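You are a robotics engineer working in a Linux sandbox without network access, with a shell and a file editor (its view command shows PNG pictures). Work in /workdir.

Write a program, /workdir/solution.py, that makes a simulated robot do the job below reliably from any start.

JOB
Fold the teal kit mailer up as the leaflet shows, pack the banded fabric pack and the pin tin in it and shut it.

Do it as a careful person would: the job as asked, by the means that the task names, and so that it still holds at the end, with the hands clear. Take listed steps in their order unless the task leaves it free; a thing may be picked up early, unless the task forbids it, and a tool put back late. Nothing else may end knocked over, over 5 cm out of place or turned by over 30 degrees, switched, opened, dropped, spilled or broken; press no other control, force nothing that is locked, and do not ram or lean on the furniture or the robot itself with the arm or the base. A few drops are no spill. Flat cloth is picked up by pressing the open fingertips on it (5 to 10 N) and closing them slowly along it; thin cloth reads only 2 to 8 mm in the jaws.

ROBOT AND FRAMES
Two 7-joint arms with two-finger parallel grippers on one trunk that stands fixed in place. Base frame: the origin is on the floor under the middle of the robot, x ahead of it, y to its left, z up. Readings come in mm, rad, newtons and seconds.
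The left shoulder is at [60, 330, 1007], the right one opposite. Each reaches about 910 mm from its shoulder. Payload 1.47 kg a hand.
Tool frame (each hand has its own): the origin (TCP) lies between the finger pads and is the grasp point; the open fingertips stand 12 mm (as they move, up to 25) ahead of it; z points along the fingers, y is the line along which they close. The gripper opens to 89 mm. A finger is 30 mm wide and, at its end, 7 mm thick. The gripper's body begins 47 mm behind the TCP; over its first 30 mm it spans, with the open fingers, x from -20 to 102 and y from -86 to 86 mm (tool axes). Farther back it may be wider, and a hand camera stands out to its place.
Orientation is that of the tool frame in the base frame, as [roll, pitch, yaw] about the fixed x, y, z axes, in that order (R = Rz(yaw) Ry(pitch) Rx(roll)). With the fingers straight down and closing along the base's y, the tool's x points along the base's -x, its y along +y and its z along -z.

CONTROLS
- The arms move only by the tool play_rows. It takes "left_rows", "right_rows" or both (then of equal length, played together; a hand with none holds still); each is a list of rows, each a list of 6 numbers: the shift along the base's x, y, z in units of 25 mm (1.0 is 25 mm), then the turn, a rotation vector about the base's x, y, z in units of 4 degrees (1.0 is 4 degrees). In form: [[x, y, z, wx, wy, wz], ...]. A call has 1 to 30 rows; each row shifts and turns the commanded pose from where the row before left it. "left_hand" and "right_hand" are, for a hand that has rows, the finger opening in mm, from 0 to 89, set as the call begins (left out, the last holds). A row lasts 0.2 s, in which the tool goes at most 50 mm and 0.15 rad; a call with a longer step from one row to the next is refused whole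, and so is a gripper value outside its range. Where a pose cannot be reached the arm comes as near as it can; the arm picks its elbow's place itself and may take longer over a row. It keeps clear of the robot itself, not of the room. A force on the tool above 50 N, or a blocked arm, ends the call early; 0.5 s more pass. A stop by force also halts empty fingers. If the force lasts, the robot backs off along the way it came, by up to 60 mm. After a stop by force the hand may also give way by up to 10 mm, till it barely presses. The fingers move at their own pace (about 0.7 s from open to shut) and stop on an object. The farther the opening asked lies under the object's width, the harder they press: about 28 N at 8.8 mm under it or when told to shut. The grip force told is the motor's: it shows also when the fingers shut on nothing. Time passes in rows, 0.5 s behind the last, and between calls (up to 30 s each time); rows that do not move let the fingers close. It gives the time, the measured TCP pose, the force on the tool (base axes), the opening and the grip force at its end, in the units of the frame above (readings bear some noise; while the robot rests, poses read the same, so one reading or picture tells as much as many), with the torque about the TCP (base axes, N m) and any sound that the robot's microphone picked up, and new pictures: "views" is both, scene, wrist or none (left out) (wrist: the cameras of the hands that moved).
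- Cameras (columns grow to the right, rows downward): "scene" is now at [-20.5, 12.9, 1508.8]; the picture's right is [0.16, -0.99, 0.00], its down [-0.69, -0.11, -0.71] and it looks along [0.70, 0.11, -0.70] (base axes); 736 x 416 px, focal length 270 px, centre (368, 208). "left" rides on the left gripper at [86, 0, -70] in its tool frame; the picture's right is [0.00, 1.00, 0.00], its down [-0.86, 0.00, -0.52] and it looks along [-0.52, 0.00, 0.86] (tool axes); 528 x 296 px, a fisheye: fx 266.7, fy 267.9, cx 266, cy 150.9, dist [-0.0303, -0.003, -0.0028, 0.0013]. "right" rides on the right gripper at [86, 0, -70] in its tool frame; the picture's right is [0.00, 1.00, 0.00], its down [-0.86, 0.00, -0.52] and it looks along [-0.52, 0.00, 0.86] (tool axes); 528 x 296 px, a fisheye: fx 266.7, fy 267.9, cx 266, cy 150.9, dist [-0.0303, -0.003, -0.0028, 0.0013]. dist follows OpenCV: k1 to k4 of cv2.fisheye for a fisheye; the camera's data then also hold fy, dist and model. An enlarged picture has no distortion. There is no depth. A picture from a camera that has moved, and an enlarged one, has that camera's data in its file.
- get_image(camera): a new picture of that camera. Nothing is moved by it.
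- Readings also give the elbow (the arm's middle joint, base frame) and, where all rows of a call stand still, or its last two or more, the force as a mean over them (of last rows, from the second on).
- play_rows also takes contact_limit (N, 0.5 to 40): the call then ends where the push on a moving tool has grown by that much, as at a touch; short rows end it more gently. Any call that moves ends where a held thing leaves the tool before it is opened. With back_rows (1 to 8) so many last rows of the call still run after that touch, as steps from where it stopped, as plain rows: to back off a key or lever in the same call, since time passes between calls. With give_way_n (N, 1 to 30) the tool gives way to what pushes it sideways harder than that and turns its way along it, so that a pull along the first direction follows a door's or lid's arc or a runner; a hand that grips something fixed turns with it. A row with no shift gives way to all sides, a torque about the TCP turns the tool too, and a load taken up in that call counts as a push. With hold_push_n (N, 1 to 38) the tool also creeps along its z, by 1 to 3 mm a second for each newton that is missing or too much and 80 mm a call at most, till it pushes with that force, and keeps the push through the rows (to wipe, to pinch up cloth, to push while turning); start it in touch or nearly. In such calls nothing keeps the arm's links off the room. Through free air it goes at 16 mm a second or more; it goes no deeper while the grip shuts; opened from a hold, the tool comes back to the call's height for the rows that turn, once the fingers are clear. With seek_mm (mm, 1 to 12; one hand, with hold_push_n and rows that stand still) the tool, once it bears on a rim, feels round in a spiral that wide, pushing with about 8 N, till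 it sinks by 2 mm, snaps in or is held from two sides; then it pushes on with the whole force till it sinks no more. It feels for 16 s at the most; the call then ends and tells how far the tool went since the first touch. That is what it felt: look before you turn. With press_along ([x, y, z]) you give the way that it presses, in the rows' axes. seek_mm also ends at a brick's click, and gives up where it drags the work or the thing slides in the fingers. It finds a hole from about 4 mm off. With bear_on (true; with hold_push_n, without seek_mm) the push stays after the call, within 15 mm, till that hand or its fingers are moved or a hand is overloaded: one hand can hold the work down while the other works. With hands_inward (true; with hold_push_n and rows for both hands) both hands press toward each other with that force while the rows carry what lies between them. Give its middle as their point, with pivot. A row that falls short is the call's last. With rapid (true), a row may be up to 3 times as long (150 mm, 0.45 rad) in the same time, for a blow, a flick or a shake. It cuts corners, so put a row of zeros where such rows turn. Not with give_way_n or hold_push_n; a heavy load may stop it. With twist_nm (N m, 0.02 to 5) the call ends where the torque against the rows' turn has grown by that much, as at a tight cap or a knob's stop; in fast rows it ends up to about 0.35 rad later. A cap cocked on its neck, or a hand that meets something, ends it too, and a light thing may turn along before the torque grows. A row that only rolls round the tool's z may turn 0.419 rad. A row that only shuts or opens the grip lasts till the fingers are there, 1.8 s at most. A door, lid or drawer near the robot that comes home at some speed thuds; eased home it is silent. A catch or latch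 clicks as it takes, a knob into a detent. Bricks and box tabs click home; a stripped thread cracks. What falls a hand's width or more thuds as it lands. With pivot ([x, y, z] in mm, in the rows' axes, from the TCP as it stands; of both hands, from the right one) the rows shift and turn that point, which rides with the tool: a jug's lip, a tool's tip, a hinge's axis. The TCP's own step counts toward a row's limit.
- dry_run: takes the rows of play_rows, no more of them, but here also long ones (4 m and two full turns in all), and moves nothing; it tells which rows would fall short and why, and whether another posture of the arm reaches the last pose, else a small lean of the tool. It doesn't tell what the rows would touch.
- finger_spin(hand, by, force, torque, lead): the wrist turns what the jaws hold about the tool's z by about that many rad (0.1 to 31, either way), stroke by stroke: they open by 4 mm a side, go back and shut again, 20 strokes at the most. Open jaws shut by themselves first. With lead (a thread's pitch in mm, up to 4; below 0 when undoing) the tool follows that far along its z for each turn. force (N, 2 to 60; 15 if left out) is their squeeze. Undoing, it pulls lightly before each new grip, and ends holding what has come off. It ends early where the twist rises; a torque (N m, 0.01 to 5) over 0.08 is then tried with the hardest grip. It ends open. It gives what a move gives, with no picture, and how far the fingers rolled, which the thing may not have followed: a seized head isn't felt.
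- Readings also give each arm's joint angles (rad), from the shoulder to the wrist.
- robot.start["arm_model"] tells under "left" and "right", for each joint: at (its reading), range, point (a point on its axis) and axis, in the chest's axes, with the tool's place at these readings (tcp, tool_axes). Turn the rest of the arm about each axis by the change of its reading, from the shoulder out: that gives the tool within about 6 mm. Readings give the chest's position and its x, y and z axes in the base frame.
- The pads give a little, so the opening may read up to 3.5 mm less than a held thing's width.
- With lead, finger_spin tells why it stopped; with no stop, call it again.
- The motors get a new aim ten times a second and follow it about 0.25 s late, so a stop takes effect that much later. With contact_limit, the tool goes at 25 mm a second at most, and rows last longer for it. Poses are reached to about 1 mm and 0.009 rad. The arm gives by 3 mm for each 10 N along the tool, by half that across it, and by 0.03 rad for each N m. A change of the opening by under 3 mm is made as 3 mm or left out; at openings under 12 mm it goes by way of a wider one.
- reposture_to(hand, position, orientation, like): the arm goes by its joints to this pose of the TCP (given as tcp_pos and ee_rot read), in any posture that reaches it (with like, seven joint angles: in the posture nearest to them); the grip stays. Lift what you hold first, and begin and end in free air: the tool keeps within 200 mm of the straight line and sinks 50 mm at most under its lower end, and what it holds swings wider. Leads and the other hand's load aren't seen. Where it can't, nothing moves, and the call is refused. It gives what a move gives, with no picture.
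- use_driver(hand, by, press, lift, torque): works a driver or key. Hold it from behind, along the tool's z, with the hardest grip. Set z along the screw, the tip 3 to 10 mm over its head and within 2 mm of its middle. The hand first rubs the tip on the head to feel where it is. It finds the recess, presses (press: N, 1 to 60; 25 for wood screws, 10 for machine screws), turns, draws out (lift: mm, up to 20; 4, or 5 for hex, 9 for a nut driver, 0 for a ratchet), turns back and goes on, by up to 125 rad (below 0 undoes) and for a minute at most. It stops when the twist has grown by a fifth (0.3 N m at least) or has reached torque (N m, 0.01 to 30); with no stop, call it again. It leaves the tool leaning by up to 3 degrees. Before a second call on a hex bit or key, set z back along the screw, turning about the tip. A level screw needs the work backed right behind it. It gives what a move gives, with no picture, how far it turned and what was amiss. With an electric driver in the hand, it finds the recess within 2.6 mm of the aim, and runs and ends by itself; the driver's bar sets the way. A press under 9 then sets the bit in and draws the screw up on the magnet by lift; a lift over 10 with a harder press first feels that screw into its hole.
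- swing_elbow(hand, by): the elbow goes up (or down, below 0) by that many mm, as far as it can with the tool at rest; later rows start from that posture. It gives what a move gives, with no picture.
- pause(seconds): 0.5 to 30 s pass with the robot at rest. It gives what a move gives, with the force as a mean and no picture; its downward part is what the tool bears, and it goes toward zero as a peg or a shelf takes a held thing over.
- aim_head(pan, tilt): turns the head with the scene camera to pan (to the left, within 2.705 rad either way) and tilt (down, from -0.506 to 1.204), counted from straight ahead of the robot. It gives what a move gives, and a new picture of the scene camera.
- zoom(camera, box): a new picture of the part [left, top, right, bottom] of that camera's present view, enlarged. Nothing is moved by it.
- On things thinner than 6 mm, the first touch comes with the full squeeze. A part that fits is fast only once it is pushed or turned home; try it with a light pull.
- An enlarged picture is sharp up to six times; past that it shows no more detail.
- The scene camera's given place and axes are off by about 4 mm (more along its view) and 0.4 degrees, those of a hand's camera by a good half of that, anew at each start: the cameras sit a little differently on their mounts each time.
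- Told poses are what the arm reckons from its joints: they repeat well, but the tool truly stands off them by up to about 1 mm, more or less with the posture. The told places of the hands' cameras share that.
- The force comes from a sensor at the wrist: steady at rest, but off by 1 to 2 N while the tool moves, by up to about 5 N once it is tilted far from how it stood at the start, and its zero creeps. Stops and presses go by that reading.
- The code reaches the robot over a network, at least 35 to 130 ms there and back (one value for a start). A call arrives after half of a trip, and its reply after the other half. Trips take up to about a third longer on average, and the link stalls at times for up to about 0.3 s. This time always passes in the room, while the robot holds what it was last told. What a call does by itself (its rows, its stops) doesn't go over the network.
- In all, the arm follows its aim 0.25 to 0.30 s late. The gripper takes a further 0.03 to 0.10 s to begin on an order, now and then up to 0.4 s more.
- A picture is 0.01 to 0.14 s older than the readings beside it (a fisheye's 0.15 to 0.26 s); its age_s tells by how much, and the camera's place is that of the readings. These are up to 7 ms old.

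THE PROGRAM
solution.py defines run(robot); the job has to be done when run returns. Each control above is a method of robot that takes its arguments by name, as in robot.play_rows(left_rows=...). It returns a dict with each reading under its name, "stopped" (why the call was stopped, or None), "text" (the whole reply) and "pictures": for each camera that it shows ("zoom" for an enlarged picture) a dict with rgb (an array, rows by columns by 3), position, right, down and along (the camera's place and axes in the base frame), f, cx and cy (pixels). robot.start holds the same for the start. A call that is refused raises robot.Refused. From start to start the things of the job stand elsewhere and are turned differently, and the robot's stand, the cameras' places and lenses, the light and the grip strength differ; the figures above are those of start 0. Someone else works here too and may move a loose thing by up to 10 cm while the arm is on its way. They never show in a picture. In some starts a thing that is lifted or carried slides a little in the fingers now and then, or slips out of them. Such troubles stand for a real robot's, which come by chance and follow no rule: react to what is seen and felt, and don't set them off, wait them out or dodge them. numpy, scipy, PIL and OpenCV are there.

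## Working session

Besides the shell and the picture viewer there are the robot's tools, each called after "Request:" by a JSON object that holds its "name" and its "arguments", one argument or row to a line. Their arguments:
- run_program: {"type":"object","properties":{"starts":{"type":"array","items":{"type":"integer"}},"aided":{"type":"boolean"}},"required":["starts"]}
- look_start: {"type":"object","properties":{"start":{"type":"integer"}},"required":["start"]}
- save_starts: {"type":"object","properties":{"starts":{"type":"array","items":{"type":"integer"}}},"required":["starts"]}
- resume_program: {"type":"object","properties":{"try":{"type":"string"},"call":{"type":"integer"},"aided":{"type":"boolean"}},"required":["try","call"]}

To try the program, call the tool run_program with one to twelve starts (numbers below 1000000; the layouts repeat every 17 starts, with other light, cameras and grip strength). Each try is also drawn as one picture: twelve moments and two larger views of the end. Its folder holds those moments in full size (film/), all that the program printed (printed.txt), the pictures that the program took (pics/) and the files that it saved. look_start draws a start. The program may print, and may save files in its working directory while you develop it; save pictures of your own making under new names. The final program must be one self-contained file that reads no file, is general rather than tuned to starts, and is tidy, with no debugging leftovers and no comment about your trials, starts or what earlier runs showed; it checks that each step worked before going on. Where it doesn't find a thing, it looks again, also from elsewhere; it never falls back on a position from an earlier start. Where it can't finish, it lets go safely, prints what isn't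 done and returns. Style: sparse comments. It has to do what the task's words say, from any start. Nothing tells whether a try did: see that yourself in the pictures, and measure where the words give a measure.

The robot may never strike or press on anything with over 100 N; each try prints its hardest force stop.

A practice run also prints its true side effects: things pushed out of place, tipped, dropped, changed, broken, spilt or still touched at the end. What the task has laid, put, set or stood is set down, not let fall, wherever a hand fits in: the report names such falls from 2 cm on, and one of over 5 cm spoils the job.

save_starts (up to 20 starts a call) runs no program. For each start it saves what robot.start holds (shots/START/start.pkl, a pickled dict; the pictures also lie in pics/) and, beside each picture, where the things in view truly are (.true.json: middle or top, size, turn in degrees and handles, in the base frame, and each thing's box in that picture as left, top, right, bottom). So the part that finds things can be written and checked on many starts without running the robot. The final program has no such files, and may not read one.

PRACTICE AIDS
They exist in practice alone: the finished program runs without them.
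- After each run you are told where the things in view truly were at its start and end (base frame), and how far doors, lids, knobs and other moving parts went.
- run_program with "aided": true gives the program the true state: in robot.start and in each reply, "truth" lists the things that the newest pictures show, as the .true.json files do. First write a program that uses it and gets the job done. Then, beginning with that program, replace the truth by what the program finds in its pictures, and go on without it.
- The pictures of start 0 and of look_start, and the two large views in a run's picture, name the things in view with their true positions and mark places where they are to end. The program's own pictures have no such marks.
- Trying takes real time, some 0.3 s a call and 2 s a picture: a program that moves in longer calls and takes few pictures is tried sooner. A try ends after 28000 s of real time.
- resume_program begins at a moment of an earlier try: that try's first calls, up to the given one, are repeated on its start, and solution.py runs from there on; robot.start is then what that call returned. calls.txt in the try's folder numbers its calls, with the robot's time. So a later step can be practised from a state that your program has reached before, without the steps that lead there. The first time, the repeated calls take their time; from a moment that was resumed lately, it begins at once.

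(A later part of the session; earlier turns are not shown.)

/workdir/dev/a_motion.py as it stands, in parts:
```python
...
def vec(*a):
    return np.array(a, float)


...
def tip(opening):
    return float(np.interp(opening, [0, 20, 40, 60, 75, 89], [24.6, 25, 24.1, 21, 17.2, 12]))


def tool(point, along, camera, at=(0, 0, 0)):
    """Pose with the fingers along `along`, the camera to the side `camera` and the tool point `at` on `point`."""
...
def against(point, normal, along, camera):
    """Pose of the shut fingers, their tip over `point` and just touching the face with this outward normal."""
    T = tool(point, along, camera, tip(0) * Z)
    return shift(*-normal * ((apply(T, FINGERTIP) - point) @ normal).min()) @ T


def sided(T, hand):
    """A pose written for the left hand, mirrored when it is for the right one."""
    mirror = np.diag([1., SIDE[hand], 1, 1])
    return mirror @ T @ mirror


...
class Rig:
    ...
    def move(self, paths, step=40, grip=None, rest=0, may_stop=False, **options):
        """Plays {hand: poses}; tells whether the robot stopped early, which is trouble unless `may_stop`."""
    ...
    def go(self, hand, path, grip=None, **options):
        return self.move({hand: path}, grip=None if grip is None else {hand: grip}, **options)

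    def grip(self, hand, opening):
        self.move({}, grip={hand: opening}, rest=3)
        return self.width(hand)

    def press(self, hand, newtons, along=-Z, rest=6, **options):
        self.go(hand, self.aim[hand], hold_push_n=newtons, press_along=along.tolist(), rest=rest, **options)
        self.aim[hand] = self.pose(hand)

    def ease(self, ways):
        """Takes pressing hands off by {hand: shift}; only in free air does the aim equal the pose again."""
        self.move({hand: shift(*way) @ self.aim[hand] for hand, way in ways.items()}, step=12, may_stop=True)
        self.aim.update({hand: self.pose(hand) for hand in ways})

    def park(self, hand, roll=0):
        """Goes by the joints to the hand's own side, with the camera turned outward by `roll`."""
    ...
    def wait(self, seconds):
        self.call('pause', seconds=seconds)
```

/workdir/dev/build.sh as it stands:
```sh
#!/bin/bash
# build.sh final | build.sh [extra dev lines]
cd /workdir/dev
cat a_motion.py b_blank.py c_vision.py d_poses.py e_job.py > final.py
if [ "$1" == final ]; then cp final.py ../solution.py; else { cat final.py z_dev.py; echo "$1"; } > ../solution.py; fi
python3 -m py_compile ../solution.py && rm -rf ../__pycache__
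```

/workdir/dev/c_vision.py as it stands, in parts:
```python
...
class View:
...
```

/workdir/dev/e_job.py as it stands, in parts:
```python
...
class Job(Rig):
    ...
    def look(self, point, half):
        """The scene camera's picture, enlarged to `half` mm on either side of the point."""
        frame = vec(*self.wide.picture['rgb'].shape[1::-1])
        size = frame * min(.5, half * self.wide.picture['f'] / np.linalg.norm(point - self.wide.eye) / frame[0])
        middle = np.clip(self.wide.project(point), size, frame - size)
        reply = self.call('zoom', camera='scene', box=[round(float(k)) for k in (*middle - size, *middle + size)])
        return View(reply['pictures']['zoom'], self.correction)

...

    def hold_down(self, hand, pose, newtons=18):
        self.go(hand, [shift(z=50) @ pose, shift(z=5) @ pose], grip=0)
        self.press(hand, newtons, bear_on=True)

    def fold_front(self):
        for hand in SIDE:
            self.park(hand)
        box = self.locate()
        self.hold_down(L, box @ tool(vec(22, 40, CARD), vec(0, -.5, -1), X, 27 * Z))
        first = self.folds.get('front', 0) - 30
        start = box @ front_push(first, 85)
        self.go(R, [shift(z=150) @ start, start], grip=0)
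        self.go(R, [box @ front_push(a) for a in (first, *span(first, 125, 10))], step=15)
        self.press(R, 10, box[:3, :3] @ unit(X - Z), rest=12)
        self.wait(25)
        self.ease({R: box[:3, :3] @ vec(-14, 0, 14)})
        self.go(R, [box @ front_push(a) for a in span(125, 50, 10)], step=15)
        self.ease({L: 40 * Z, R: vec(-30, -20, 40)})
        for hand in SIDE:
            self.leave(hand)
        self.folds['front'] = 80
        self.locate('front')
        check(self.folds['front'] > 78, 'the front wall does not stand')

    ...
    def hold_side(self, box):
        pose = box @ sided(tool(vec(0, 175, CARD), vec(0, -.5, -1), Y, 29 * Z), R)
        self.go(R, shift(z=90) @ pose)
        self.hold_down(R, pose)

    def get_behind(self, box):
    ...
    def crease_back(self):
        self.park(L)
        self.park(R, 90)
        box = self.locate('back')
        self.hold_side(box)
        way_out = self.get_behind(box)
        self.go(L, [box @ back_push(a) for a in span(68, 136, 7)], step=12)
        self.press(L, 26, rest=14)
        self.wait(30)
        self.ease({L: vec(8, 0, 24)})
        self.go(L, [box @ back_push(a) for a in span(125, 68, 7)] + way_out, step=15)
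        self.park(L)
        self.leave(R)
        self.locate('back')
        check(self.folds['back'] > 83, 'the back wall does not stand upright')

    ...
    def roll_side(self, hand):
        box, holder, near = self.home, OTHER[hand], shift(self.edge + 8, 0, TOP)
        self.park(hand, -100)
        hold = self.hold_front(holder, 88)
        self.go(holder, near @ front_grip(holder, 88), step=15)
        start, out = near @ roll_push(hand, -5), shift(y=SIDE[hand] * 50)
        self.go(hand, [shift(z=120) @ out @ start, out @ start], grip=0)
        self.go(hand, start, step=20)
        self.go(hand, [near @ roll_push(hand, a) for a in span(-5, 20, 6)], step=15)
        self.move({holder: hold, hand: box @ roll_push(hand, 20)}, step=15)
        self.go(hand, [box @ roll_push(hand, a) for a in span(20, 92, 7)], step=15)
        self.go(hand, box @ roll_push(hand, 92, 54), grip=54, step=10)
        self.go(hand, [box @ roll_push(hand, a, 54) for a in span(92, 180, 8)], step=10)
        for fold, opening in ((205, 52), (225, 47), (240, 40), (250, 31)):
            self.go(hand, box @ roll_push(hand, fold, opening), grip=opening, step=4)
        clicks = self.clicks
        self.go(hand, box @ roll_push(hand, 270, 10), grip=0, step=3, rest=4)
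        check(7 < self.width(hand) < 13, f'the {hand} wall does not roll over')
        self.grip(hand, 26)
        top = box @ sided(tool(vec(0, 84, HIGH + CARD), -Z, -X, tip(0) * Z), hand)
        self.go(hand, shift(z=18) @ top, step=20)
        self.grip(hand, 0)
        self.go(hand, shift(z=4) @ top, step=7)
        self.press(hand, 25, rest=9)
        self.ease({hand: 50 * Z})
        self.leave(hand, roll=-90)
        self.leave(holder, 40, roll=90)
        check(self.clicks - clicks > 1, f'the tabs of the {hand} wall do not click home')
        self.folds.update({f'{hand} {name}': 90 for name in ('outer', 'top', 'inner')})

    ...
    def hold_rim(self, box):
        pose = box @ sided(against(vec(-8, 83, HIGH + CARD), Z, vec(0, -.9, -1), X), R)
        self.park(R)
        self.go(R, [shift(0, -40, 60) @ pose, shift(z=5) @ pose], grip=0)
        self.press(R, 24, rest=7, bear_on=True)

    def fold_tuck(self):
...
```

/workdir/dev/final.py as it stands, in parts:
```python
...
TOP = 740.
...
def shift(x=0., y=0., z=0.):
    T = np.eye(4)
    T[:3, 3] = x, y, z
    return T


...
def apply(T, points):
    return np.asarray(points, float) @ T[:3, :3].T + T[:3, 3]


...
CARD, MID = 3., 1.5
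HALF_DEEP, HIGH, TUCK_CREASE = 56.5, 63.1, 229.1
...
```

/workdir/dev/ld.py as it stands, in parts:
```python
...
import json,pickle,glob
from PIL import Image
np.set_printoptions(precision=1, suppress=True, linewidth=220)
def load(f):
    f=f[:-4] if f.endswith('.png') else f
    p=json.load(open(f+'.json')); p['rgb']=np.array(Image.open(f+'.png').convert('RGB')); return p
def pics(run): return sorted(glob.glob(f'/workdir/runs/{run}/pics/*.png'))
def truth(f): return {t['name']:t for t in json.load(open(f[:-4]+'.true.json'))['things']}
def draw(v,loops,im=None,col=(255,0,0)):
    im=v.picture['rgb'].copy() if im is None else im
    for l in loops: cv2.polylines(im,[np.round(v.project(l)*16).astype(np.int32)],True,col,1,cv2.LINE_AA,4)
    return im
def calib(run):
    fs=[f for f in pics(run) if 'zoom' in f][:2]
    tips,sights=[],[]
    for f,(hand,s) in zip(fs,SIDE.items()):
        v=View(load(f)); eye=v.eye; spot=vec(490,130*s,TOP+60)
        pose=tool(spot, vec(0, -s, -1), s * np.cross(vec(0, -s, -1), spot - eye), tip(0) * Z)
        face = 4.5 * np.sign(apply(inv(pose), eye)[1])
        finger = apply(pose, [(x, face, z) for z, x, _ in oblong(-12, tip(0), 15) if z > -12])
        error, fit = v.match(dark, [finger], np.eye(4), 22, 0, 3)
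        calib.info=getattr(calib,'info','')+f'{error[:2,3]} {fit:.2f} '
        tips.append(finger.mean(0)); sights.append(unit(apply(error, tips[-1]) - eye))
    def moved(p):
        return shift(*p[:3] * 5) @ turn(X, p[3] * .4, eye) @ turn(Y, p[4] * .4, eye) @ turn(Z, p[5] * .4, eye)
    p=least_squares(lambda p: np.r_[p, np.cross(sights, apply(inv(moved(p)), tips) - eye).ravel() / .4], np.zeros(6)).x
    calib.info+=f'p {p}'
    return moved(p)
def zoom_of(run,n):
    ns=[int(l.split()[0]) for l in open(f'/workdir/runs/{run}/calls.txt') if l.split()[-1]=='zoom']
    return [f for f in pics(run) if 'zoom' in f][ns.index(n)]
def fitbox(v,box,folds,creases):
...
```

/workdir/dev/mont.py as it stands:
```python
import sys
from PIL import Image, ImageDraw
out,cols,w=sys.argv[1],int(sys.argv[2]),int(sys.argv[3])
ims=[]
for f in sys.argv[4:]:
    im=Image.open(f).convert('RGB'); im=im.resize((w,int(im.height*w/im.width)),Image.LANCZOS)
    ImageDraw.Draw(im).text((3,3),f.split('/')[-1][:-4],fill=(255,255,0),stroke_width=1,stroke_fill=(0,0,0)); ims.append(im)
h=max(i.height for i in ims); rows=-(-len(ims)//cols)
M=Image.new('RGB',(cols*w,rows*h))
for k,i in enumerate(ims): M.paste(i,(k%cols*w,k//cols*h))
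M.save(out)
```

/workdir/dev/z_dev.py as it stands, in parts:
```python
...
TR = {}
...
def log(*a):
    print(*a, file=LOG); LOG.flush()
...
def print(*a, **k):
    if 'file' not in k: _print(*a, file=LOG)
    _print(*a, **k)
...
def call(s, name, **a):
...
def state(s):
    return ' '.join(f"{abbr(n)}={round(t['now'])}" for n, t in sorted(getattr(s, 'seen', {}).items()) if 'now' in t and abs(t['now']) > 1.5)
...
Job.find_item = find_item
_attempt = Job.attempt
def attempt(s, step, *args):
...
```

```bash
cd /workdir; grep -A40 -m1 "== .* crease_back" runs/045_start4/log.txt | grep -v "match\|park\|leave" | cut -c1-130; for s in 0 11; do grep -A27 -m1 "== .* roll_side" runs/045_start$s/log.txt | grep -v match | tail -15 | cut -c1-150; grep -B4 -m1 "== .* roll_side" runs/045_start$s/log.txt | grep '>' ; done
```

```text
== #159 crease_back ()
   > #162 box [471.5  -3.2] 2.6 err [-0.5 -1.2] -0.4 est bac=67 | 
#163 t403 crease_back.hold_side r p[ 479. -190.  859.] F[-0. -0.  0.] w0.0 
#164 t404 hold_side.hold_down r p[ 480. -192.  774.] F[-0. -0. -0.] w0.0 
#165 t406 hold_down.press r p[ 480. -192.  772.] F[-7.  1. 18.] w0.0 
#166 t411 crease_back.get_behind l p[570.  88. 782.] F[ 0. -0.  0.] w0.0 
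#167 t414 _run_code.crease_back l p[511.  78. 797.] F[2. 0. 2.] w0.0 
#168 t417 crease_back.press l p[521.  78. 765.] F[ 7.  2. 25.] w0.0 
#169 t448 crease_back.wait  
#170 t449 crease_back.ease l p[520.  78. 773.] F[ 0. -0.  0.] w0.0 
#171 t454 _run_code.crease_back l p[569. 209. 872.] F[-0. -0.  0.] w0.0 
   > #175 box [448.9  -5.6] 9.5 err [-1.1 -0.6] -0.5 est bac=78 | 
Trouble: the back wall does not stand upright
   > #184 box [448.9  -6.1] 9.5 err [-1.1 -1.1] -0.5 est bac=78 | 
#185 t476 crease_back.hold_side r p[ 481. -191.  859.] F[ 0. -1.  1.] w16.0 
#186 t477 hold_side.hold_down r p[ 480. -191.  774.] F[-1. -0.  0.] w0.0 
#187 t479 hold_down.press r p[ 480. -192.  772.] F[-6.  0. 16.] w0.0 
#188 t483 crease_back.get_behind l p[532.  97. 786.] F[-0. -0.  0.] w0.0 
#189 t486 _run_code.crease_back l p[478.  79. 797.] F[1. 0. 2.] w0.0 
#190 t489 crease_back.press l p[487.  79. 774.] F[ 5.  2. 24.] w0.0 
#191 t520 crease_back.wait  
#192 t521 crease_back.ease l p[487.  80. 782.] F[1. 1. 1.] w0.0 
#217 t545 _run_code.roll_side l p[418. 217. 776.] F[-0. -0. -1.] w0.0 
#218 t546 _run_code.roll_side l p[470. 217. 775.] F[-0.  1. -1.] w0.0 r p[450. -45. 786.] F[-1. -1.  1.] w2.7 
#219 t550 _run_code.roll_side l p[506. 109. 875.] F[ 0.  0. -0.] w0.0 
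#220 t551 _run_code.roll_side l p[496. 131. 861.] F[0. 0. 0.] w53.7 
#221 t554 _run_code.roll_side l p[504.  75. 825.] F[0. 1. 2.] w53.7 
#222 t556 _run_code.roll_side l p[507.  68. 810.] F[-1.  0.  3.] w50.7 
#223 t557 _run_code.roll_side l p[508.  68. 797.] F[ 0. -0.  2.] w47.3 
#224 t558 _run_code.roll_side l p[509.  73. 786.] F[ 1. -1.  2.] w40.5 
#225 t560 _run_code.roll_side l p[508.  76. 779.] F[ 0. -1.  2.] w31.6 
#226 t562 _run_code.roll_side l p[509.  85. 779.] F[1. 0. 0.] w9.2 
#227 t563 roll_side.grip l p[508.  84. 779.] F[ 0. -1.  0.] w26.5 
#228 t564 _run_code.roll_side l p[509.  83. 849.] F[0. 0. 0.] w25.8 
#229 t566 roll_side.grip l p[508.  83. 849.] F[0. 0. 1.] w0.0 
#230 t567 _run_code.roll_side l p[509.  84. 835.] F[0. 0. 1.] w0.0 
#231 t570 roll_side.press l p[509.  76. 832.] F[-5. -3. 24.] w0.0 
   = match teal reach 120 -> [508.5  -0.4 740. ] yaw -0.2 fit 0.177 (1.2s)
   = match teal reach 6 -> [508.   -0.4 740. ] yaw -0.2 fit 0.219 (0.0s)
   > #206 box [508.   -0.4] -0.2 err [-1.   0.6] -0.2 est bac=86 | lbear=79 lfear=82 rbear=80 rfear=80
#217 t530 _run_code.roll_side l p[367. 217. 775.] F[-0.  0. -1.] w0.0 
#218 t532 _run_code.roll_side l p[439. 217. 775.] F[-0.  1. -1.] w0.0 r p[420. -46. 787.] F[ 1. -0.  0.] w2.8 
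#219 t535 _run_code.roll_side l p[475. 109. 874.] F[-0.  1.  0.] w0.0 
#220 t536 _run_code.roll_side l p[465. 131. 862.] F[0. 1. 0.] w53.6 
#221 t539 _run_code.roll_side l p[474.  75. 825.] F[0. 2. 2.] w54.0 
#222 t540 _run_code.roll_side l p[478.  69. 810.] F[0. 0. 2.] w51.2 
#223 t542 _run_code.roll_side l p[478.  68. 796.] F[ 0. -0.  2.] w47.6 
#224 t543 _run_code.roll_side l p[478.  73. 785.] F[ 0. -1.  2.] w39.6 
#225 t544 _run_code.roll_side l p[478.  76. 778.] F[ 0. -1.  1.] w30.8 
#226 t546 _run_code.roll_side l p[478.  85. 779.] F[0. 3. 0.] w9.2 
#227 t548 roll_side.grip l p[478.  84. 779.] F[ 0. -1. -0.] w26.4 
#228 t549 _run_code.roll_side l p[478.  84. 849.] F[ 0.  0. -0.] w26.4 
#229 t551 roll_side.grip l p[478.  84. 849.] F[ 0.  0. -0.] w0.0 
#230 t552 _run_code.roll_side l p[478.  83. 834.] F[-0.  0.  0.] w0.0 
#231 t554 roll_side.press l p[478.  77. 831.] F[-7. -3. 24.] w0.0 
   = match teal reach 120 -> [478.    0.8 740. ] yaw 0.5 fit 0.174 (1.1s)
   = match teal reach 6 -> [477.5   0.3 740. ] yaw 0.3 fit 0.224 (0.0s)
   > #206 box [477.5   0.3] 0.3 err [-0.5 -0.7] 0.3 est bac=86 | lbear=80 lfear=81 rbear=80 rfear=80
```

```bash
cd /workdir; for r in 032 033 034; do echo "-- $r"; cut -c1-190 runs/${r}_start4/printed.txt | tail -22; done
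```

```text
-- 032
[-0.4  0.2  0. ]
    level box [472.0, -1.0, 741.0] -90.0 tilt 0 bac=83 fro=88 lbear=89 lfear=89 linn=12 lout=89 ltop=72 rbear=80 rfear=82
[ 0.1 -0.5  2.6]
    f200 box [472.0, -1.0, 741.0] -90.0 tilt 0 bac=83 fro=88 lbear=90 lfear=90 linn=17 lout=89 ltop=86 rbear=80 rfear=82
[-0.7  0.4  3.3] 42.0 [-0.3 -1.4  1.1]
    f220 box [472.0, -1.0, 741.0] -90.0 tilt 0 bac=84 fro=88 lbear=89 lfear=89 linn=33 lout=89 ltop=90 rbear=80 rfear=82
[-1.  -0.8  3.3] 36.0 [-0.2 -0.6  1.3]
    f238 box [472.0, 0.0, 741.0] -90.0 tilt 0 bac=84 fro=88 lbear=89 lfear=89 linn=50 lout=89 ltop=92 rbear=80 rfear=82
[ 0.  -1.9  2.7] 29.6 [0.4 0.8 0.4]
    f254 box [472.0, -1.0, 741.0] -90.0 tilt 0 bac=85 fro=88 lbear=89 linn=65 lout=89 ltop=95 rbear=80 rfear=82
[-0.4 -2.6  2.8] 21.2 [ 0.1 -0.2  0.8]
    f266 box [472.0, 0.0, 741.0] -90.0 tilt 0 bac=85 fro=88 lbear=89 linn=67 lout=89 ltop=95 rbear=80 rfear=82
[-0.7 -4.7  4.5] 18.8 [0.5 1.3 0.5]
    wr box [472.0, 0.0, 741.0] -90.0 tilt 0 bac=85 fro=88 lbear=89 lfear=89 linn=67 lout=89 ltop=95 rbear=80 rfear=82
CALL 26
#27 t621 l p[471.9  81.8 800.3] F[-1.7 -3.7  6.4] w18.4 [ 2.7 -0.5 -2.2  2.2 -0.6  0.8 -2.2]
    pinched box [472.0, 0.0, 741.0] -90.0 tilt 0 bac=85 fro=88 lbear=89 lfear=89 linn=69 lout=89 ltop=93 rbear=80 rfear=82
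    wr2 box [472.0, 0.0, 741.0] -90.0 tilt 0 bac=85 fro=88 lbear=89 lfear=89 linn=69 lout=89 ltop=93 rbear=80 rfear=82
#30 t623 l p[471.9  81.6 800.7] F[-0.5 -1.2  1.1] w40.0 [ 2.7 -0.5 -2.2  2.2 -0.6  0.8 -2.2]
    opened box [472.0, -1.0, 742.0] -90.0 tilt 0 bac=85 fro=88 lbear=89 lfear=89 linn=59 lout=88 ltop=87 rbear=80 rfear=82
#32 t624 l p[472.5  84.9 897.1] F[0.1 0.1 0. ] w39.6 [ 2.5 -0.3 -1.9  2.1 -0.3  0.9 -2.4]
    free box [472.0, -1.0, 742.0] -90.0 tilt 0 bac=85 fro=88 lbear=82 lfear=85 linn=38 ltop=54 rbear=80 rfear=82
-- 033
[-0.5  0.6  0.3]
    level box [472.0, -1.0, 741.0] -90.0 tilt 0 bac=83 fro=88 lbear=90 lfear=90 linn=12 lout=90 ltop=71 rbear=80 rfear=82
[ 0.2 -0.3  2.1]
    f205 box [472.0, -1.0, 741.0] -90.0 tilt 0 bac=83 fro=88 lbear=90 lfear=90 linn=26 lout=90 ltop=85 rbear=80 rfear=82
[-0.3  0.2  2.7] 51.2 [ 0.  -1.2  1.6]
    f225 box [472.0, 0.0, 741.0] -90.0 tilt 0 bac=84 fro=88 lbear=90 lfear=90 linn=42 lout=90 ltop=90 rbear=80 rfear=82
[-1.1 -1.2  2.1] 45.2 [-0.3 -0.2  1.8]
    f240 box [472.0, 0.0, 741.0] -90.0 tilt 0 bac=84 fro=88 lbear=90 lfear=90 linn=56 lout=90 ltop=92 rbear=80 rfear=82
[ 0.4 -1.3  2.1] 39.6 [-0.1 -0.2  1.9]
    f250 box [472.0, 0.0, 741.0] -90.0 tilt 0 bac=85 fro=88 lbear=90 lfear=90 linn=65 lout=90 ltop=93 rbear=80 rfear=82
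[-0.5 -1.7  0.5] 30.0 [-0.4  0.1  2.1]
    wr box [472.0, 0.0, 741.0] -90.0 tilt 0 bac=85 fro=88 lbear=89 lfear=90 linn=65 lout=90 ltop=93 rbear=80 rfear=82
CALL 24
#25 t621 l p[473.5  83.7 781.1] F[-2.   0.4 11.3] w9.2 [ 2.8 -0.6 -2.2  2.2 -0.7  0.8 -2.1]
21.7
    pinched box [472.0, -1.0, 741.0] -90.0 tilt 0 bac=85 fro=88 lbear=90 lfear=90 linn=107 lout=90 ltop=73 rbear=80 rfear=82
    wr2 box [472.0, -1.0, 741.0] -90.0 tilt 0 bac=85 fro=88 lbear=90 lfear=90 linn=107 lout=90 ltop=73 rbear=80 rfear=82
CALL 27
#28 t624 l p[473.2  84.7 781.4] F[-0.3 -0.2  0.4] w40.4 [ 2.8 -0.6 -2.2  2.2 -0.7  0.7 -2.1]
    opened box [472.0, -1.0, 742.0] -90.0 tilt 0 bac=85 fro=88 lbear=90 lfear=90 linn=104 lout=90 ltop=75 rbear=80 rfear=82
#30 t626 l p[472.6  84.4 876.5] F[-0.2 -0.5 -0.1] w40.4 [ 2.5 -0.4 -1.9  2.1 -0.4  0.9 -2.3]
    free box [472.0, -1.0, 742.0] -90.0 tilt 0 bac=85 fro=88 lbear=90 lfear=90 linn=103 lout=90 ltop=76 rbear=80 rfear=82
-- 034
     box [472.0, 0.0, 742.0] -90.0 tilt 0 bac=88 fro=88 lbear=90 lfear=90 linn=87 lout=90 ltop=93 rbear=90 rfear=90 rinn=58 rout=90 rtop=99
    pinched box [472.0, 1.0, 742.0] -90.0 tilt 0 fro=88 lbear=90 lfear=90 linn=87 lout=90 ltop=92 rbear=90 rfear=90 rinn=106 rout=90 rtop=74
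[ 1.5 -3.2  2.5] 9.2 22.4
#48 t691 r p[473.  -82.7 830.5] F[-2.3 -3.  10.1] w0.0 
     heard: click, click

     box [472.0, 0.0, 742.0] -90.0 tilt 0 fro=88 lbear=90 lfear=90 linn=87 lout=90 ltop=92 rbear=90 rfear=90 rinn=97 rout=90 rtop=82
[-2.3 -3.  10.1] [473.  -82.7 830.5]

     box [472.0, 0.0, 742.0] -90.0 tilt 0 fro=88 lbear=90 lfear=90 linn=87 lout=90 ltop=92 rbear=90 rfear=90 rinn=88 rout=90 rtop=92
[-3.2 -6.2 20.8] [473.  -82.  829.6]
ht joints allow a turn about the tool's z of: [5.411, -1.222]
chest position: [-0.7, 0.0, 1006.9]
chest axes: [[1.0, 0.0, 0.0005], [0.0, 1.0, 0.0], [-0.0005, 0.0, 1.0]]
head pan, tilt: [-0.005, 0.874]
     box [472.0, 0.0, 742.0] -90.0 tilt 0 fro=88 lbear=90 lfear=90 linn=87 lout=90 ltop=92 rbear=90 rfear=90 rinn=86 rout=90 rtop=94
[-5.  -7.5 29.7] [473.  -81.9 829.4]
    seated box [472.0, 0.0, 742.0] -90.0 tilt 0 fro=88 lbear=90 lfear=90 linn=87 lout=90 ltop=92 rfear=90 rinn=86 rout=90 rtop=93
        back~ lid 89
CALL 60
    tray box [472.0, 0.0, 741.0] -90.0 tilt 0 lbear=90 lfear=90 linn=87 lout=90 ltop=92 rbear=90 rfear=90 rinn=86 rout=90 rtop=93
        back~ left wing 89
```

```bash
cd /workdir/dev; python3 - <<'EOF'
p='z_dev.py'; s=open(p).read()
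a=s.index('_attempt = Job.attempt')
s=s[:a]+'''from PIL import Image
def peek(s, name=None, half=160, cam=None, at=(0, 0, 40)):
    pic = s.call('get_image', camera=cam)['pictures'][cam] if cam else s.look(apply(s.box, at), half).picture
    if name: Image.fromarray(pic['rgb']).save(name + '.png')
    b = TR['base']; log(f"   > #{s.n} {name or ''} true {b['centre']} {b['yaw'] + 90} tilt {b['tilt']} | {state(s)}")
Job.peek = peek
def restore(s, d):
    s.correction, s.edge, s.box, s.folds = np.array(d['correction']), d['edge'], np.array(d['box']), d['folds']
    s.home = shift(np.clip(480, s.edge + 60, s.edge + 80), 0, TOP)
    s.wide = View(s.call('get_image', camera='scene')['pictures']['scene'], s.correction)
    return s
_attempt = Job.attempt
def attempt(s, step, *args):
    global START
    if START:
        if (step.__name__, *args) != START[0]: return True
        restore(s, START[1]); START = None
    log(f'== #{getattr(s, "n", 0)} {step.__name__} {args}')
    if hasattr(s, 'edge'):
        log('STATE', (getattr(s, 'n', 0), (step.__name__, *args), dict(correction=s.correction.round(5).tolist(), edge=float(s.edge), box=getattr(s, 'box', s.home).round(4).tolist(), folds={k: int(v) for k, v in s.folds.items()})))
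    if STOP in (step.__name__, (step.__name__, *args)): raise Stop
    return _attempt(s, step, *args)
Job.attempt = attempt
class Stop(Exception): pass
STOP, START = None, None
_run = run
def run(robot):
    try: _run(robot)
    except Stop: pass
'''
open(p,'w').write(s)
EOF
cat > st.py <<'EOF'
# st.py run step [arg] -> prints "START=..." and the call number on stderr
import sys,ast
run,key=sys.argv[1],tuple(sys.argv[2:])
for l in open(f'/workdir/runs/{run}/log.txt'):
    if l.startswith('STATE'):
        n,k,d=ast.literal_eval(l[6:])
        if k==key: print(f'START={(k,d)!r}'); print('resume at call',n,'(+offset if that run was itself resumed)',file=sys.stderr); break
EOF
python3 - <<'EOF' > /tmp/st.txt
from ld import *
C=calib('045_start11')
print("D =",dict(correction=C.round(5).tolist(),edge=398.,box=shift(478,0,TOP).tolist(),folds={'front':81,'back':86,'left back ear':80,'left front ear':80,'right back ear':80,'right front ear':80}))
EOF
./build.sh "$(cat /tmp/st.txt)
def run(robot):
    s = restore(Job(robot), D); hand = L; box = s.home
    s.peek('a'); s.peek('aw', cam='left')
    s.go(hand, box @ roll_push(hand, 270, 10), grip=0, step=3, rest=4)
    s.peek('b'); s.peek('bw', cam='left')
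    s.grip(hand, 26)
    s.peek('c')
    top = box @ sided(tool(vec(0, 84, HIGH + CARD), -Z, -X, tip(0) * Z), hand)
    s.go(hand, shift(z=18) @ top, step=20)
    s.peek('d')
    s.grip(hand, 0)
    s.go(hand, shift(z=4) @ top, step=7)
    s.peek('e'); s.peek('ew', cam='left')
    for n in (8, 16, 25):
        s.press(hand, n, rest=7); s.peek()
    s.peek('fw', cam='left')
"; sed -n 224,226p ../runs/045_start11/calls.txt
```

```text
224 543.3 s play_rows
225 544.3 s play_rows
226 546.3 s play_rows
```

Request:
{"name": "resume_program", "arguments": {
  "try": "runs/045_start11",
  "call": 225,
  "aided": true
}}

```text
start 11: the program ran to its end; ended at 560 s after 21 calls; force stops 0; side effects: kit box front is still touched; kit box left inner is still touched; picture: runs/046_start11/film.png
truly, at the start (base frame, mm): teal kit mailer middle [554.0, -34.0, 741.0], turned -62.0 degrees; banded fabric pack middle [580.0, 302.0, 749.0], turned 102.0 degrees; teal kit mailer inside top [557.0, -32.0, 743.0], turned -62.0 degrees; pin tin middle [607.0, -306.0, 749.0], turned -82.0 degrees; teal kit mailer left inner wall middle [466.0, 133.0, 741.0], turned to 0.0 degrees (shut 90.0, open 0.0); teal kit mailer left wall top middle [482.0, 103.0, 741.0], turned to 0.0 degrees (shut 90.0, open 0.0); teal kit mailer left front ear middle [426.0, 23.0, 741.0], turned to -0.0 degrees (shut 90.0, open 0.0); teal kit mailer left outer wall middle [498.0, 72.0, 741.0], turned to -0.0 degrees (shut 90.0, open 0.0); teal kit mailer right front ear middle [528.0, -172.0, 741.0], turned to -0.0 degrees (shut 90.0, open 0.0); teal kit mailer front wall middle [476.0, -75.0, 741.0], turned to 0.0 degrees (shut 90.0, open 0.0); teal kit mailer left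 back ear middle [579.0, 103.0, 741.0], turned to 0.0 degrees (shut 90.0, open 0.0); teal kit mailer right outer wall middle [609.0, -140.0, 741.0], turned to -0.0 degrees (shut 90.0, open 0.0); teal kit mailer right wall top middle [626.0, -171.0, 741.0], turned to 0.0 degrees (shut 90.0, open 0.0); teal kit mailer right inner wall middle [642.0, -202.0, 741.0], turned to 0.0 degrees (shut 90.0, open 0.0); teal kit mailer back wall middle [632.0, 7.0, 741.0], turned to -0.0 degrees (shut 90.0, open 0.0); teal kit mailer left lid wing middle [662.0, 136.0, 741.0], turned to 0.0 degrees (shut 90.0, open 0.0)
truly, at the end (base frame, mm): teal kit mailer middle [479.0, 1.0, 742.0], turned -90.0 degrees; banded fabric pack middle [478.0, 470.0, 749.0], turned 60.0 degrees; teal kit mailer inside top [483.0, 1.0, 743.0], turned -90.0 degrees; pin tin middle [478.0, -469.0, 749.0], turned -61.0 degrees; teal kit mailer left inner wall middle [479.0, 93.0, 804.0], turned to 73.3 degrees (shut 90.0, open 0.0); teal kit mailer front wall middle [421.0, 1.0, 773.0], turned to 87.7 degrees (shut 90.0, open 0.0); teal kit mailer right front ear middle [446.0, -88.0, 773.0], turned to 80.4 degrees (shut 90.0, open 0.0); teal kit mailer left wall top middle [479.0, 124.0, 797.0], turned to 44.8 degrees (shut 90.0, open 0.0); teal kit mailer left front ear middle [446.0, 88.0, 773.0], turned to 85.5 degrees (shut 90.0, open 0.0); teal kit mailer left back ear middle [514.0, 83.0, 774.0], turned to 95.4 degrees (shut 90.0, open 0.0); teal kit mailer left outer wall middle [479.0, 107.0, 768.0], turned to 55.7 degrees (shut 90.0, open 0.0); teal kit mailer left lid wing middle [547.0, 101.0, 859.0], turned to 1.2 degrees (shut 90.0, open 0.0); teal kit mailer right back ear middle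 [514.0, -89.0, 774.0], turned to 79.5 degrees (shut 90.0, open 0.0); teal kit mailer right outer wall middle [479.0, -119.0, 742.0], turned to 0.4 degrees (shut 90.0, open 0.0); teal kit mailer lid middle [547.0, 1.0, 859.0], turned to 0.2 degrees (shut 90.0, open 0.0); teal kit mailer back wall middle [539.0, 1.0, 773.0], turned to 84.1 degrees (shut 90.0, open 0.0)
truly, parts that move: teal kit mailer left inner wall turns from 90 (shut) to 0 (open) degrees: 0 at the start, 0 to 111 on the way, 73.3 at the end; teal kit mailer left wall top turns from 90 (shut) to 0 (open) degrees: 0 at the start, 0 to 85.3 on the way, 44.8 at the end; teal kit mailer left front ear turns from 90 (shut) to 0 (open) degrees: -0 at the start, -0.3 to 154 on the way, 85.5 at the end; teal kit mailer left outer wall turns from 90 (shut) to 0 (open) degrees: -0 at the start, -0.1 to 90.4 on the way, 55.7 at the end; teal kit mailer right front ear turns from 90 (shut) to 0 (open) degrees: -0 at the start, -0.3 to 154 on the way, 80.4 at the end; teal kit mailer front wall turns from 90 (shut) to 0 (open) degrees: 0 at the start, 0 to 134.4 on the way, 87.7 at the end; teal kit mailer left back ear turns from 90 (shut) to 0 (open) degrees: 0 at the start, -28.8 to 152.6 on the way, 95.4 at the end; teal kit mailer right outer wall turns from 90 (shut) to 0 (open) degrees: -0 at the start, -0.1 to 2.3 on the way, 0.4 at the end
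```

```bash
cd /workdir; cut -c1-170 runs/046_start11/log.txt; python3 dev/mont.py /tmp/m.png 3 600 runs/046_start11/{a,b,d,aw,bw,ew}.png
```

```text
   > #2 a true [479.0, 1.0, 742.0] 0.0 tilt 0 | bac=83 fro=88 lbear=89 lfear=89 linn=73 lout=89 ltop=85 rbear=80 rfear=80
   > #3 aw true [479.0, 1.0, 742.0] 0.0 tilt 0 | bac=83 fro=88 lbear=89 lfear=89 linn=73 lout=89 ltop=85 rbear=80 rfear=80
#4 t547 _run_module_as_main._run_code l p[478.  85. 779.] F[0. 1. 0.] w9.2 
   > #5 b true [479.0, 0.0, 742.0] 0.0 tilt 0 | bac=83 fro=88 lbear=90 lfear=90 linn=111 lout=90 ltop=69 rbear=80 rfear=80
   > #6 bw true [479.0, 0.0, 742.0] 0.0 tilt 0 | bac=83 fro=88 lbear=90 lfear=90 linn=111 lout=90 ltop=69 rbear=80 rfear=80
#7 t549 _run_code.grip l p[478.  85. 779.] F[-0. -1. -0.] w26.4 
   > #8 c true [479.0, 1.0, 742.0] 0.0 tilt 0 | bac=83 fro=88 lbear=89 lfear=89 linn=100 lout=89 ltop=69 rbear=80 rfear=80
#9 t550 _run_module_as_main._run_code l p[479.  84. 848.] F[0. 0. 0.] w26.4 
   > #10 d true [479.0, 0.0, 742.0] 0.0 tilt 0 | bac=83 fro=88 lbear=81 lfear=85 linn=60 lout=50 ltop=46 rbear=80 rfear=80
#11 t552 _run_code.grip l p[478.  84. 848.] F[ 0.  0. -0.] w0.0 
#12 t553 _run_module_as_main._run_code l p[478.  84. 834.] F[-0.  0.  0.] w0.0 
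   > #13 e true [479.0, 1.0, 742.0] 0.0 tilt 0 | bac=83 fro=88 lbear=80 lfear=84 linn=67 lout=49 ltop=50 rbear=80 rfear=80
   > #14 ew true [479.0, 1.0, 742.0] 0.0 tilt 0 | bac=83 fro=88 lbear=80 lfear=84 linn=66 lout=49 ltop=50 rbear=80 rfear=80
#15 t556 _run_code.press l p[478.  82. 833.] F[-2. -0.  8.] w0.0 
   > #16  true [479.0, 1.0, 742.0] 0.0 tilt 0 | bac=83 fro=88 lbear=84 lfear=85 linn=67 lout=51 ltop=50 rbear=80 rfear=80
#17 t558 _run_code.press l p[478.  80. 832.] F[-5. -1. 16.] w0.0 
   > #18  true [479.0, 1.0, 742.0] 0.0 tilt 0 | bac=83 fro=88 lbear=88 lfear=85 linn=70 lout=53 ltop=48 rbear=80 rfear=80
#19 t560 _run_code.press l p[478.  77. 831.] F[-7. -3. 24.] w0.0 
   > #20  true [479.0, 1.0, 742.0] 0.0 tilt 0 | bac=84 fro=88 lbear=95 lfear=86 linn=73 lout=56 ltop=45 rbear=80 rfear=80
   > #21 fw true [479.0, 1.0, 742.0] 0.0 tilt 0 | bac=84 fro=88 lbear=95 lfear=86 linn=73 lout=56 ltop=45 rbear=80 rfear=80
```

View /tmp/m.png

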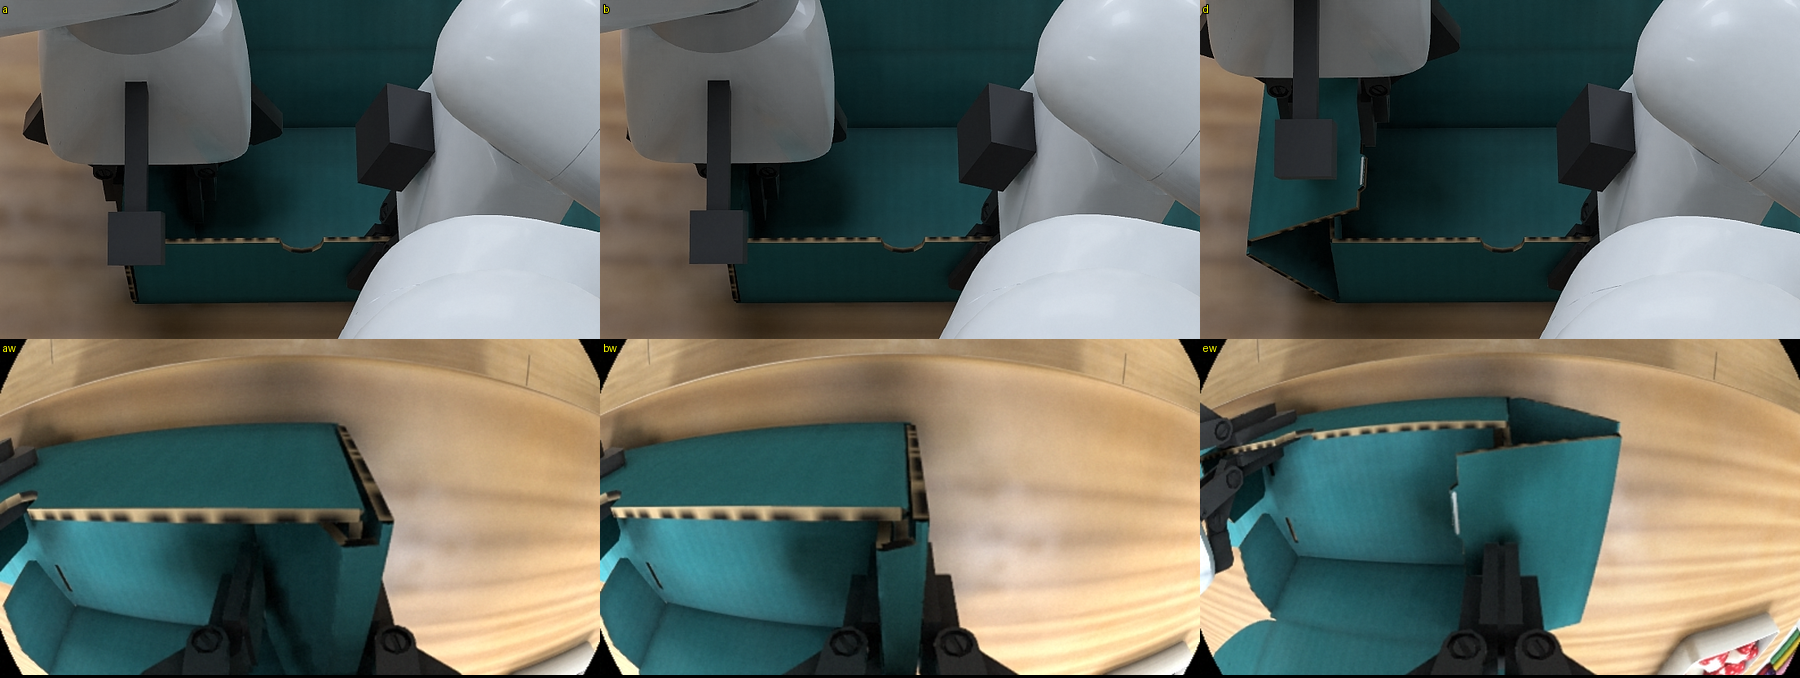

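```bash
cd /workdir/dev; ./build.sh "$(cat /tmp/st.txt)
def run(robot):
    s = restore(Job(robot), D); hand = L; box = s.home
    s.go(hand, box @ roll_push(hand, 270, 10), grip=0, step=3, rest=4)
    s.peek()
    for n in (10, 16, 22, 28):
        s.press(hand, n, rest=6); s.peek()
    s.peek('bw', cam='left')
    s.go(hand, s.aim[hand], grip=20, rest=3, may_stop=True)
    s.peek('c')
    s.ease({hand: 70 * Z})
    s.peek('d')
"
```

```text
(no output)
```

Request:
{"name": "resume_program", "arguments": {
  "try": "runs/045_start11",
  "call": 225,
  "aided": true
}}

```text
start 11: the program ran to its end; ended at 560 s after 16 calls; force stops 0; side effects: kit box front is still touched; picture: runs/047_start11/film.png
truly, at the start (base frame, mm): teal kit mailer middle [554.0, -34.0, 741.0], turned -62.0 degrees; banded fabric pack middle [580.0, 302.0, 749.0], turned 102.0 degrees; teal kit mailer inside top [557.0, -32.0, 743.0], turned -62.0 degrees; pin tin middle [607.0, -306.0, 749.0], turned -82.0 degrees; teal kit mailer left inner wall middle [466.0, 133.0, 741.0], turned to 0.0 degrees (shut 90.0, open 0.0); teal kit mailer left wall top middle [482.0, 103.0, 741.0], turned to 0.0 degrees (shut 90.0, open 0.0); teal kit mailer left front ear middle [426.0, 23.0, 741.0], turned to -0.0 degrees (shut 90.0, open 0.0); teal kit mailer left outer wall middle [498.0, 72.0, 741.0], turned to -0.0 degrees (shut 90.0, open 0.0); teal kit mailer right front ear middle [528.0, -172.0, 741.0], turned to -0.0 degrees (shut 90.0, open 0.0); teal kit mailer front wall middle [476.0, -75.0, 741.0], turned to 0.0 degrees (shut 90.0, open 0.0); teal kit mailer left back ear middle [579.0, 103.0, 741.0], turned to 0.0 degrees (shut 90.0, open 0.0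); teal kit mailer right outer wall middle [609.0, -140.0, 741.0], turned to -0.0 degrees (shut 90.0, open 0.0); teal kit mailer right wall top middle [626.0, -171.0, 741.0], turned to 0.0 degrees (shut 90.0, open 0.0); teal kit mailer right inner wall middle [642.0, -202.0, 741.0], turned to 0.0 degrees (shut 90.0, open 0.0); teal kit mailer back wall middle [632.0, 7.0, 741.0], turned to -0.0 degrees (shut 90.0, open 0.0); teal kit mailer left lid wing middle [662.0, 136.0, 741.0], turned to 0.0 degrees (shut 90.0, open 0.0)
truly, at the end (base frame, mm): teal kit mailer middle [479.0, 1.0, 742.0], turned -90.0 degrees; banded fabric pack middle [478.0, 470.0, 749.0], turned 60.0 degrees; teal kit mailer inside top [483.0, 1.0, 743.0], turned -90.0 degrees; pin tin middle [478.0, -469.0, 749.0], turned -61.0 degrees; teal kit mailer left wall top middle [479.0, 86.0, 806.0], turned to 76.3 degrees (shut 90.0, open 0.0); teal kit mailer front wall middle [421.0, 1.0, 773.0], turned to 87.7 degrees (shut 90.0, open 0.0); teal kit mailer right front ear middle [446.0, -88.0, 773.0], turned to 80.4 degrees (shut 90.0, open 0.0); teal kit mailer left inner wall middle [479.0, 82.0, 775.0], turned to 102.9 degrees (shut 90.0, open 0.0); teal kit mailer left outer wall middle [479.0, 89.0, 773.0], turned to 89.7 degrees (shut 90.0, open 0.0); teal kit mailer left front ear middle [446.0, 86.0, 773.0], turned to 89.5 degrees (shut 90.0, open 0.0); teal kit mailer left back ear middle [514.0, 86.0, 774.0], turned to 89.5 degrees (shut 90.0, open 0.0); teal kit mailer left lid wing middle [549.0, 101.0, 859.0], turned to 1.2 degrees (shut 90.0, open 0.0); teal kit mailer right back ear middle [515.0, -89.0, 774.0], turned to 79.5 degrees (shut 90.0, open 0.0); teal kit mailer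 right outer wall middle [479.0, -119.0, 742.0], turned to 0.4 degrees (shut 90.0, open 0.0); teal kit mailer lid middle [549.0, 1.0, 859.0], turned to 0.1 degrees (shut 90.0, open 0.0); teal kit mailer back wall middle [539.0, 1.0, 773.0], turned to 83.2 degrees (shut 90.0, open 0.0)
truly, parts that move: teal kit mailer left inner wall turns from 90 (shut) to 0 (open) degrees: 0 at the start, 0 to 108.7 on the way, 102.9 at the end; teal kit mailer left wall top turns from 90 (shut) to 0 (open) degrees: 0 at the start, 0 to 85.3 on the way, 76.3 at the end; teal kit mailer left front ear turns from 90 (shut) to 0 (open) degrees: -0 at the start, -0 to 89.9 on the way, 89.5 at the end; teal kit mailer left outer wall turns from 90 (shut) to 0 (open) degrees: -0 at the start, -0 to 90.4 on the way, 89.7 at the end; teal kit mailer right front ear turns from 90 (shut) to 0 (open) degrees: -0 at the start, -0 to 80.5 on the way, 80.4 at the end; teal kit mailer front wall turns from 90 (shut) to 0 (open) degrees: 0 at the start, 0 to 87.8 on the way, 87.7 at the end; teal kit mailer left back ear turns from 90 (shut) to 0 (open) degrees: 0 at the start, 0 to 90 on the way, 89.5 at the end; teal kit mailer right outer wall turns from 90 (shut) to 0 (open) degrees: -0 at the start, -0 to 0.5 on the way, 0.4 at the end
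```

```bash
cd /workdir; cut -c1-170 runs/047_start11/log.txt
```

```text
#2 t546 _run_module_as_main._run_code l p[478.  85. 779.] F[ 0.  1. -0.] w9.2 
   > #3  true [479.0, 1.0, 742.0] 0.0 tilt 0 | bac=83 fro=88 lbear=90 lfear=90 linn=109 lout=90 ltop=71 rbear=80 rfear=80
#4 t548 _run_code.press l p[479.  85. 779.] F[-2.  4. 11.] w9.2 
   > #5  true [479.0, 0.0, 742.0] 0.0 tilt 0 | bac=83 fro=88 lbear=90 lfear=90 linn=109 lout=90 ltop=71 rbear=80 rfear=80
#6 t550 _run_code.press l p[479.  85. 779.] F[-4.  6. 16.] w9.2 
   > #7  true [479.0, 0.0, 742.0] 0.0 tilt 0 | bac=83 fro=88 lbear=90 lfear=90 linn=109 lout=90 ltop=72 rbear=80 rfear=80
#8 t553 _run_code.press l p[479.  84. 778.] F[-6.  8. 23.] w9.2 
   > #9  true [479.0, 0.0, 742.0] 0.0 tilt 0 | bac=83 fro=88 lbear=90 lfear=90 linn=107 lout=90 ltop=73 rbear=80 rfear=80
#10 t555 _run_code.press l p[480.  84. 776.] F[-7.  9. 26.] w9.6 
   > #11  true [479.0, 0.0, 742.0] 0.0 tilt 0 | bac=83 fro=88 lbear=90 lfear=90 linn=104 lout=90 ltop=76 rbear=80 rfear=80
   > #12 bw true [479.0, 0.0, 742.0] 0.0 tilt 0 | bac=83 fro=88 lbear=90 lfear=90 linn=104 lout=90 ltop=76 rbear=80 rfear=80
#13 t557 _run_module_as_main._run_code l p[479.  85. 776.] F[ 0.  0. -0.] w20.4 
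   > #14 c true [479.0, 1.0, 742.0] 0.0 tilt 0 | bac=83 fro=88 lbear=90 lfear=90 linn=103 lout=90 ltop=76 rbear=80 rfear=80
#15 t559 _run_code.ease l p[478.  85. 834.] F[ 0.  0. -0.] w20.4 
   > #16 d true [479.0, 1.0, 742.0] 0.0 tilt 0 | bac=83 fro=88 lbear=90 lfear=90 linn=103 lout=90 ltop=76 rbear=80 rfear=80
```

```bash
cd /workdir/dev; python3 - <<'EOF'
p='e_job.py'; s=open(p).read()
def rep(a,b):
    global s
    assert s.count(a)==1,(a,s.count(a)); s=s.replace(a,b)
rep("grip=opening, step=4)","grip=opening, step=4, may_stop=True)")
rep("grip=0, step=3, rest=4)","grip=0, step=3, rest=4, may_stop=True)")
rep("""        self.grip(hand, 26)
""","""        self.press(hand, 32, rest=12, may_stop=True)
        self.grip(hand, 24)
        self.ease({hand: 75 * Z})
""")
rep("""        self.go(hand, shift(z=18) @ top, step=20)
        self.grip(hand, 0)
""","""        self.go(hand, shift(z=18) @ top, grip=0, rest=3)
""")
rep("""    def hold_down(self, hand, pose, newtons=18):
        self.go(hand, [shift(z=50) @ pose, shift(z=5) @ pose], grip=0)
        self.press(hand, newtons, bear_on=True)
""","""    def hold_down(self, hand, pose, opening=0):
        self.go(hand, [shift(z=70) @ pose, shift(z=5) @ pose], grip=opening)
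        self.press(hand, 24, rest=7, bear_on=True)
""")
rep("""        pose = box @ sided(tool(vec(0, 175, CARD), vec(0, -.5, -1), Y, 29 * Z), R)
        self.go(R, shift(z=90) @ pose)
        self.hold_down(R, pose)
""","""        self.hold_down(R, box @ sided(tool(vec(0, 175, CARD), vec(0, -.5, -1), Y, (tip(72) + 5) * Z), R), 72)
""")
rep("self.press(R, 10, box","self.press(R, 13, box"); rep("self.wait(25)","self.wait(30)"); rep("self.folds['front'] > 78","self.folds['front'] > 76")
rep("""        pose = box @ sided(against(vec(-8, 83, HIGH + CARD), Z, vec(0, -.9, -1), X), R)
        self.park(R)
        self.go(R, [shift(0, -40, 60) @ pose, shift(z=5) @ pose], grip=0)
        self.press(R, 24, rest=7, bear_on=True)
""","""        self.park(R)
        self.hold_down(R, box @ sided(against(vec(-8, 83, HIGH + CARD), Z, vec(0, -.9, -1), X), R))
""")
open(p,'w').write(s)
p='a_motion.py'; s=open(p).read()
rep("self.move({}, grip={hand: opening}, rest=3)","self.move({}, grip={hand: opening}, rest=3, may_stop=True)")
open(p,'w').write(s)
EOF
./build.sh ""
```

```text
(no output)
```

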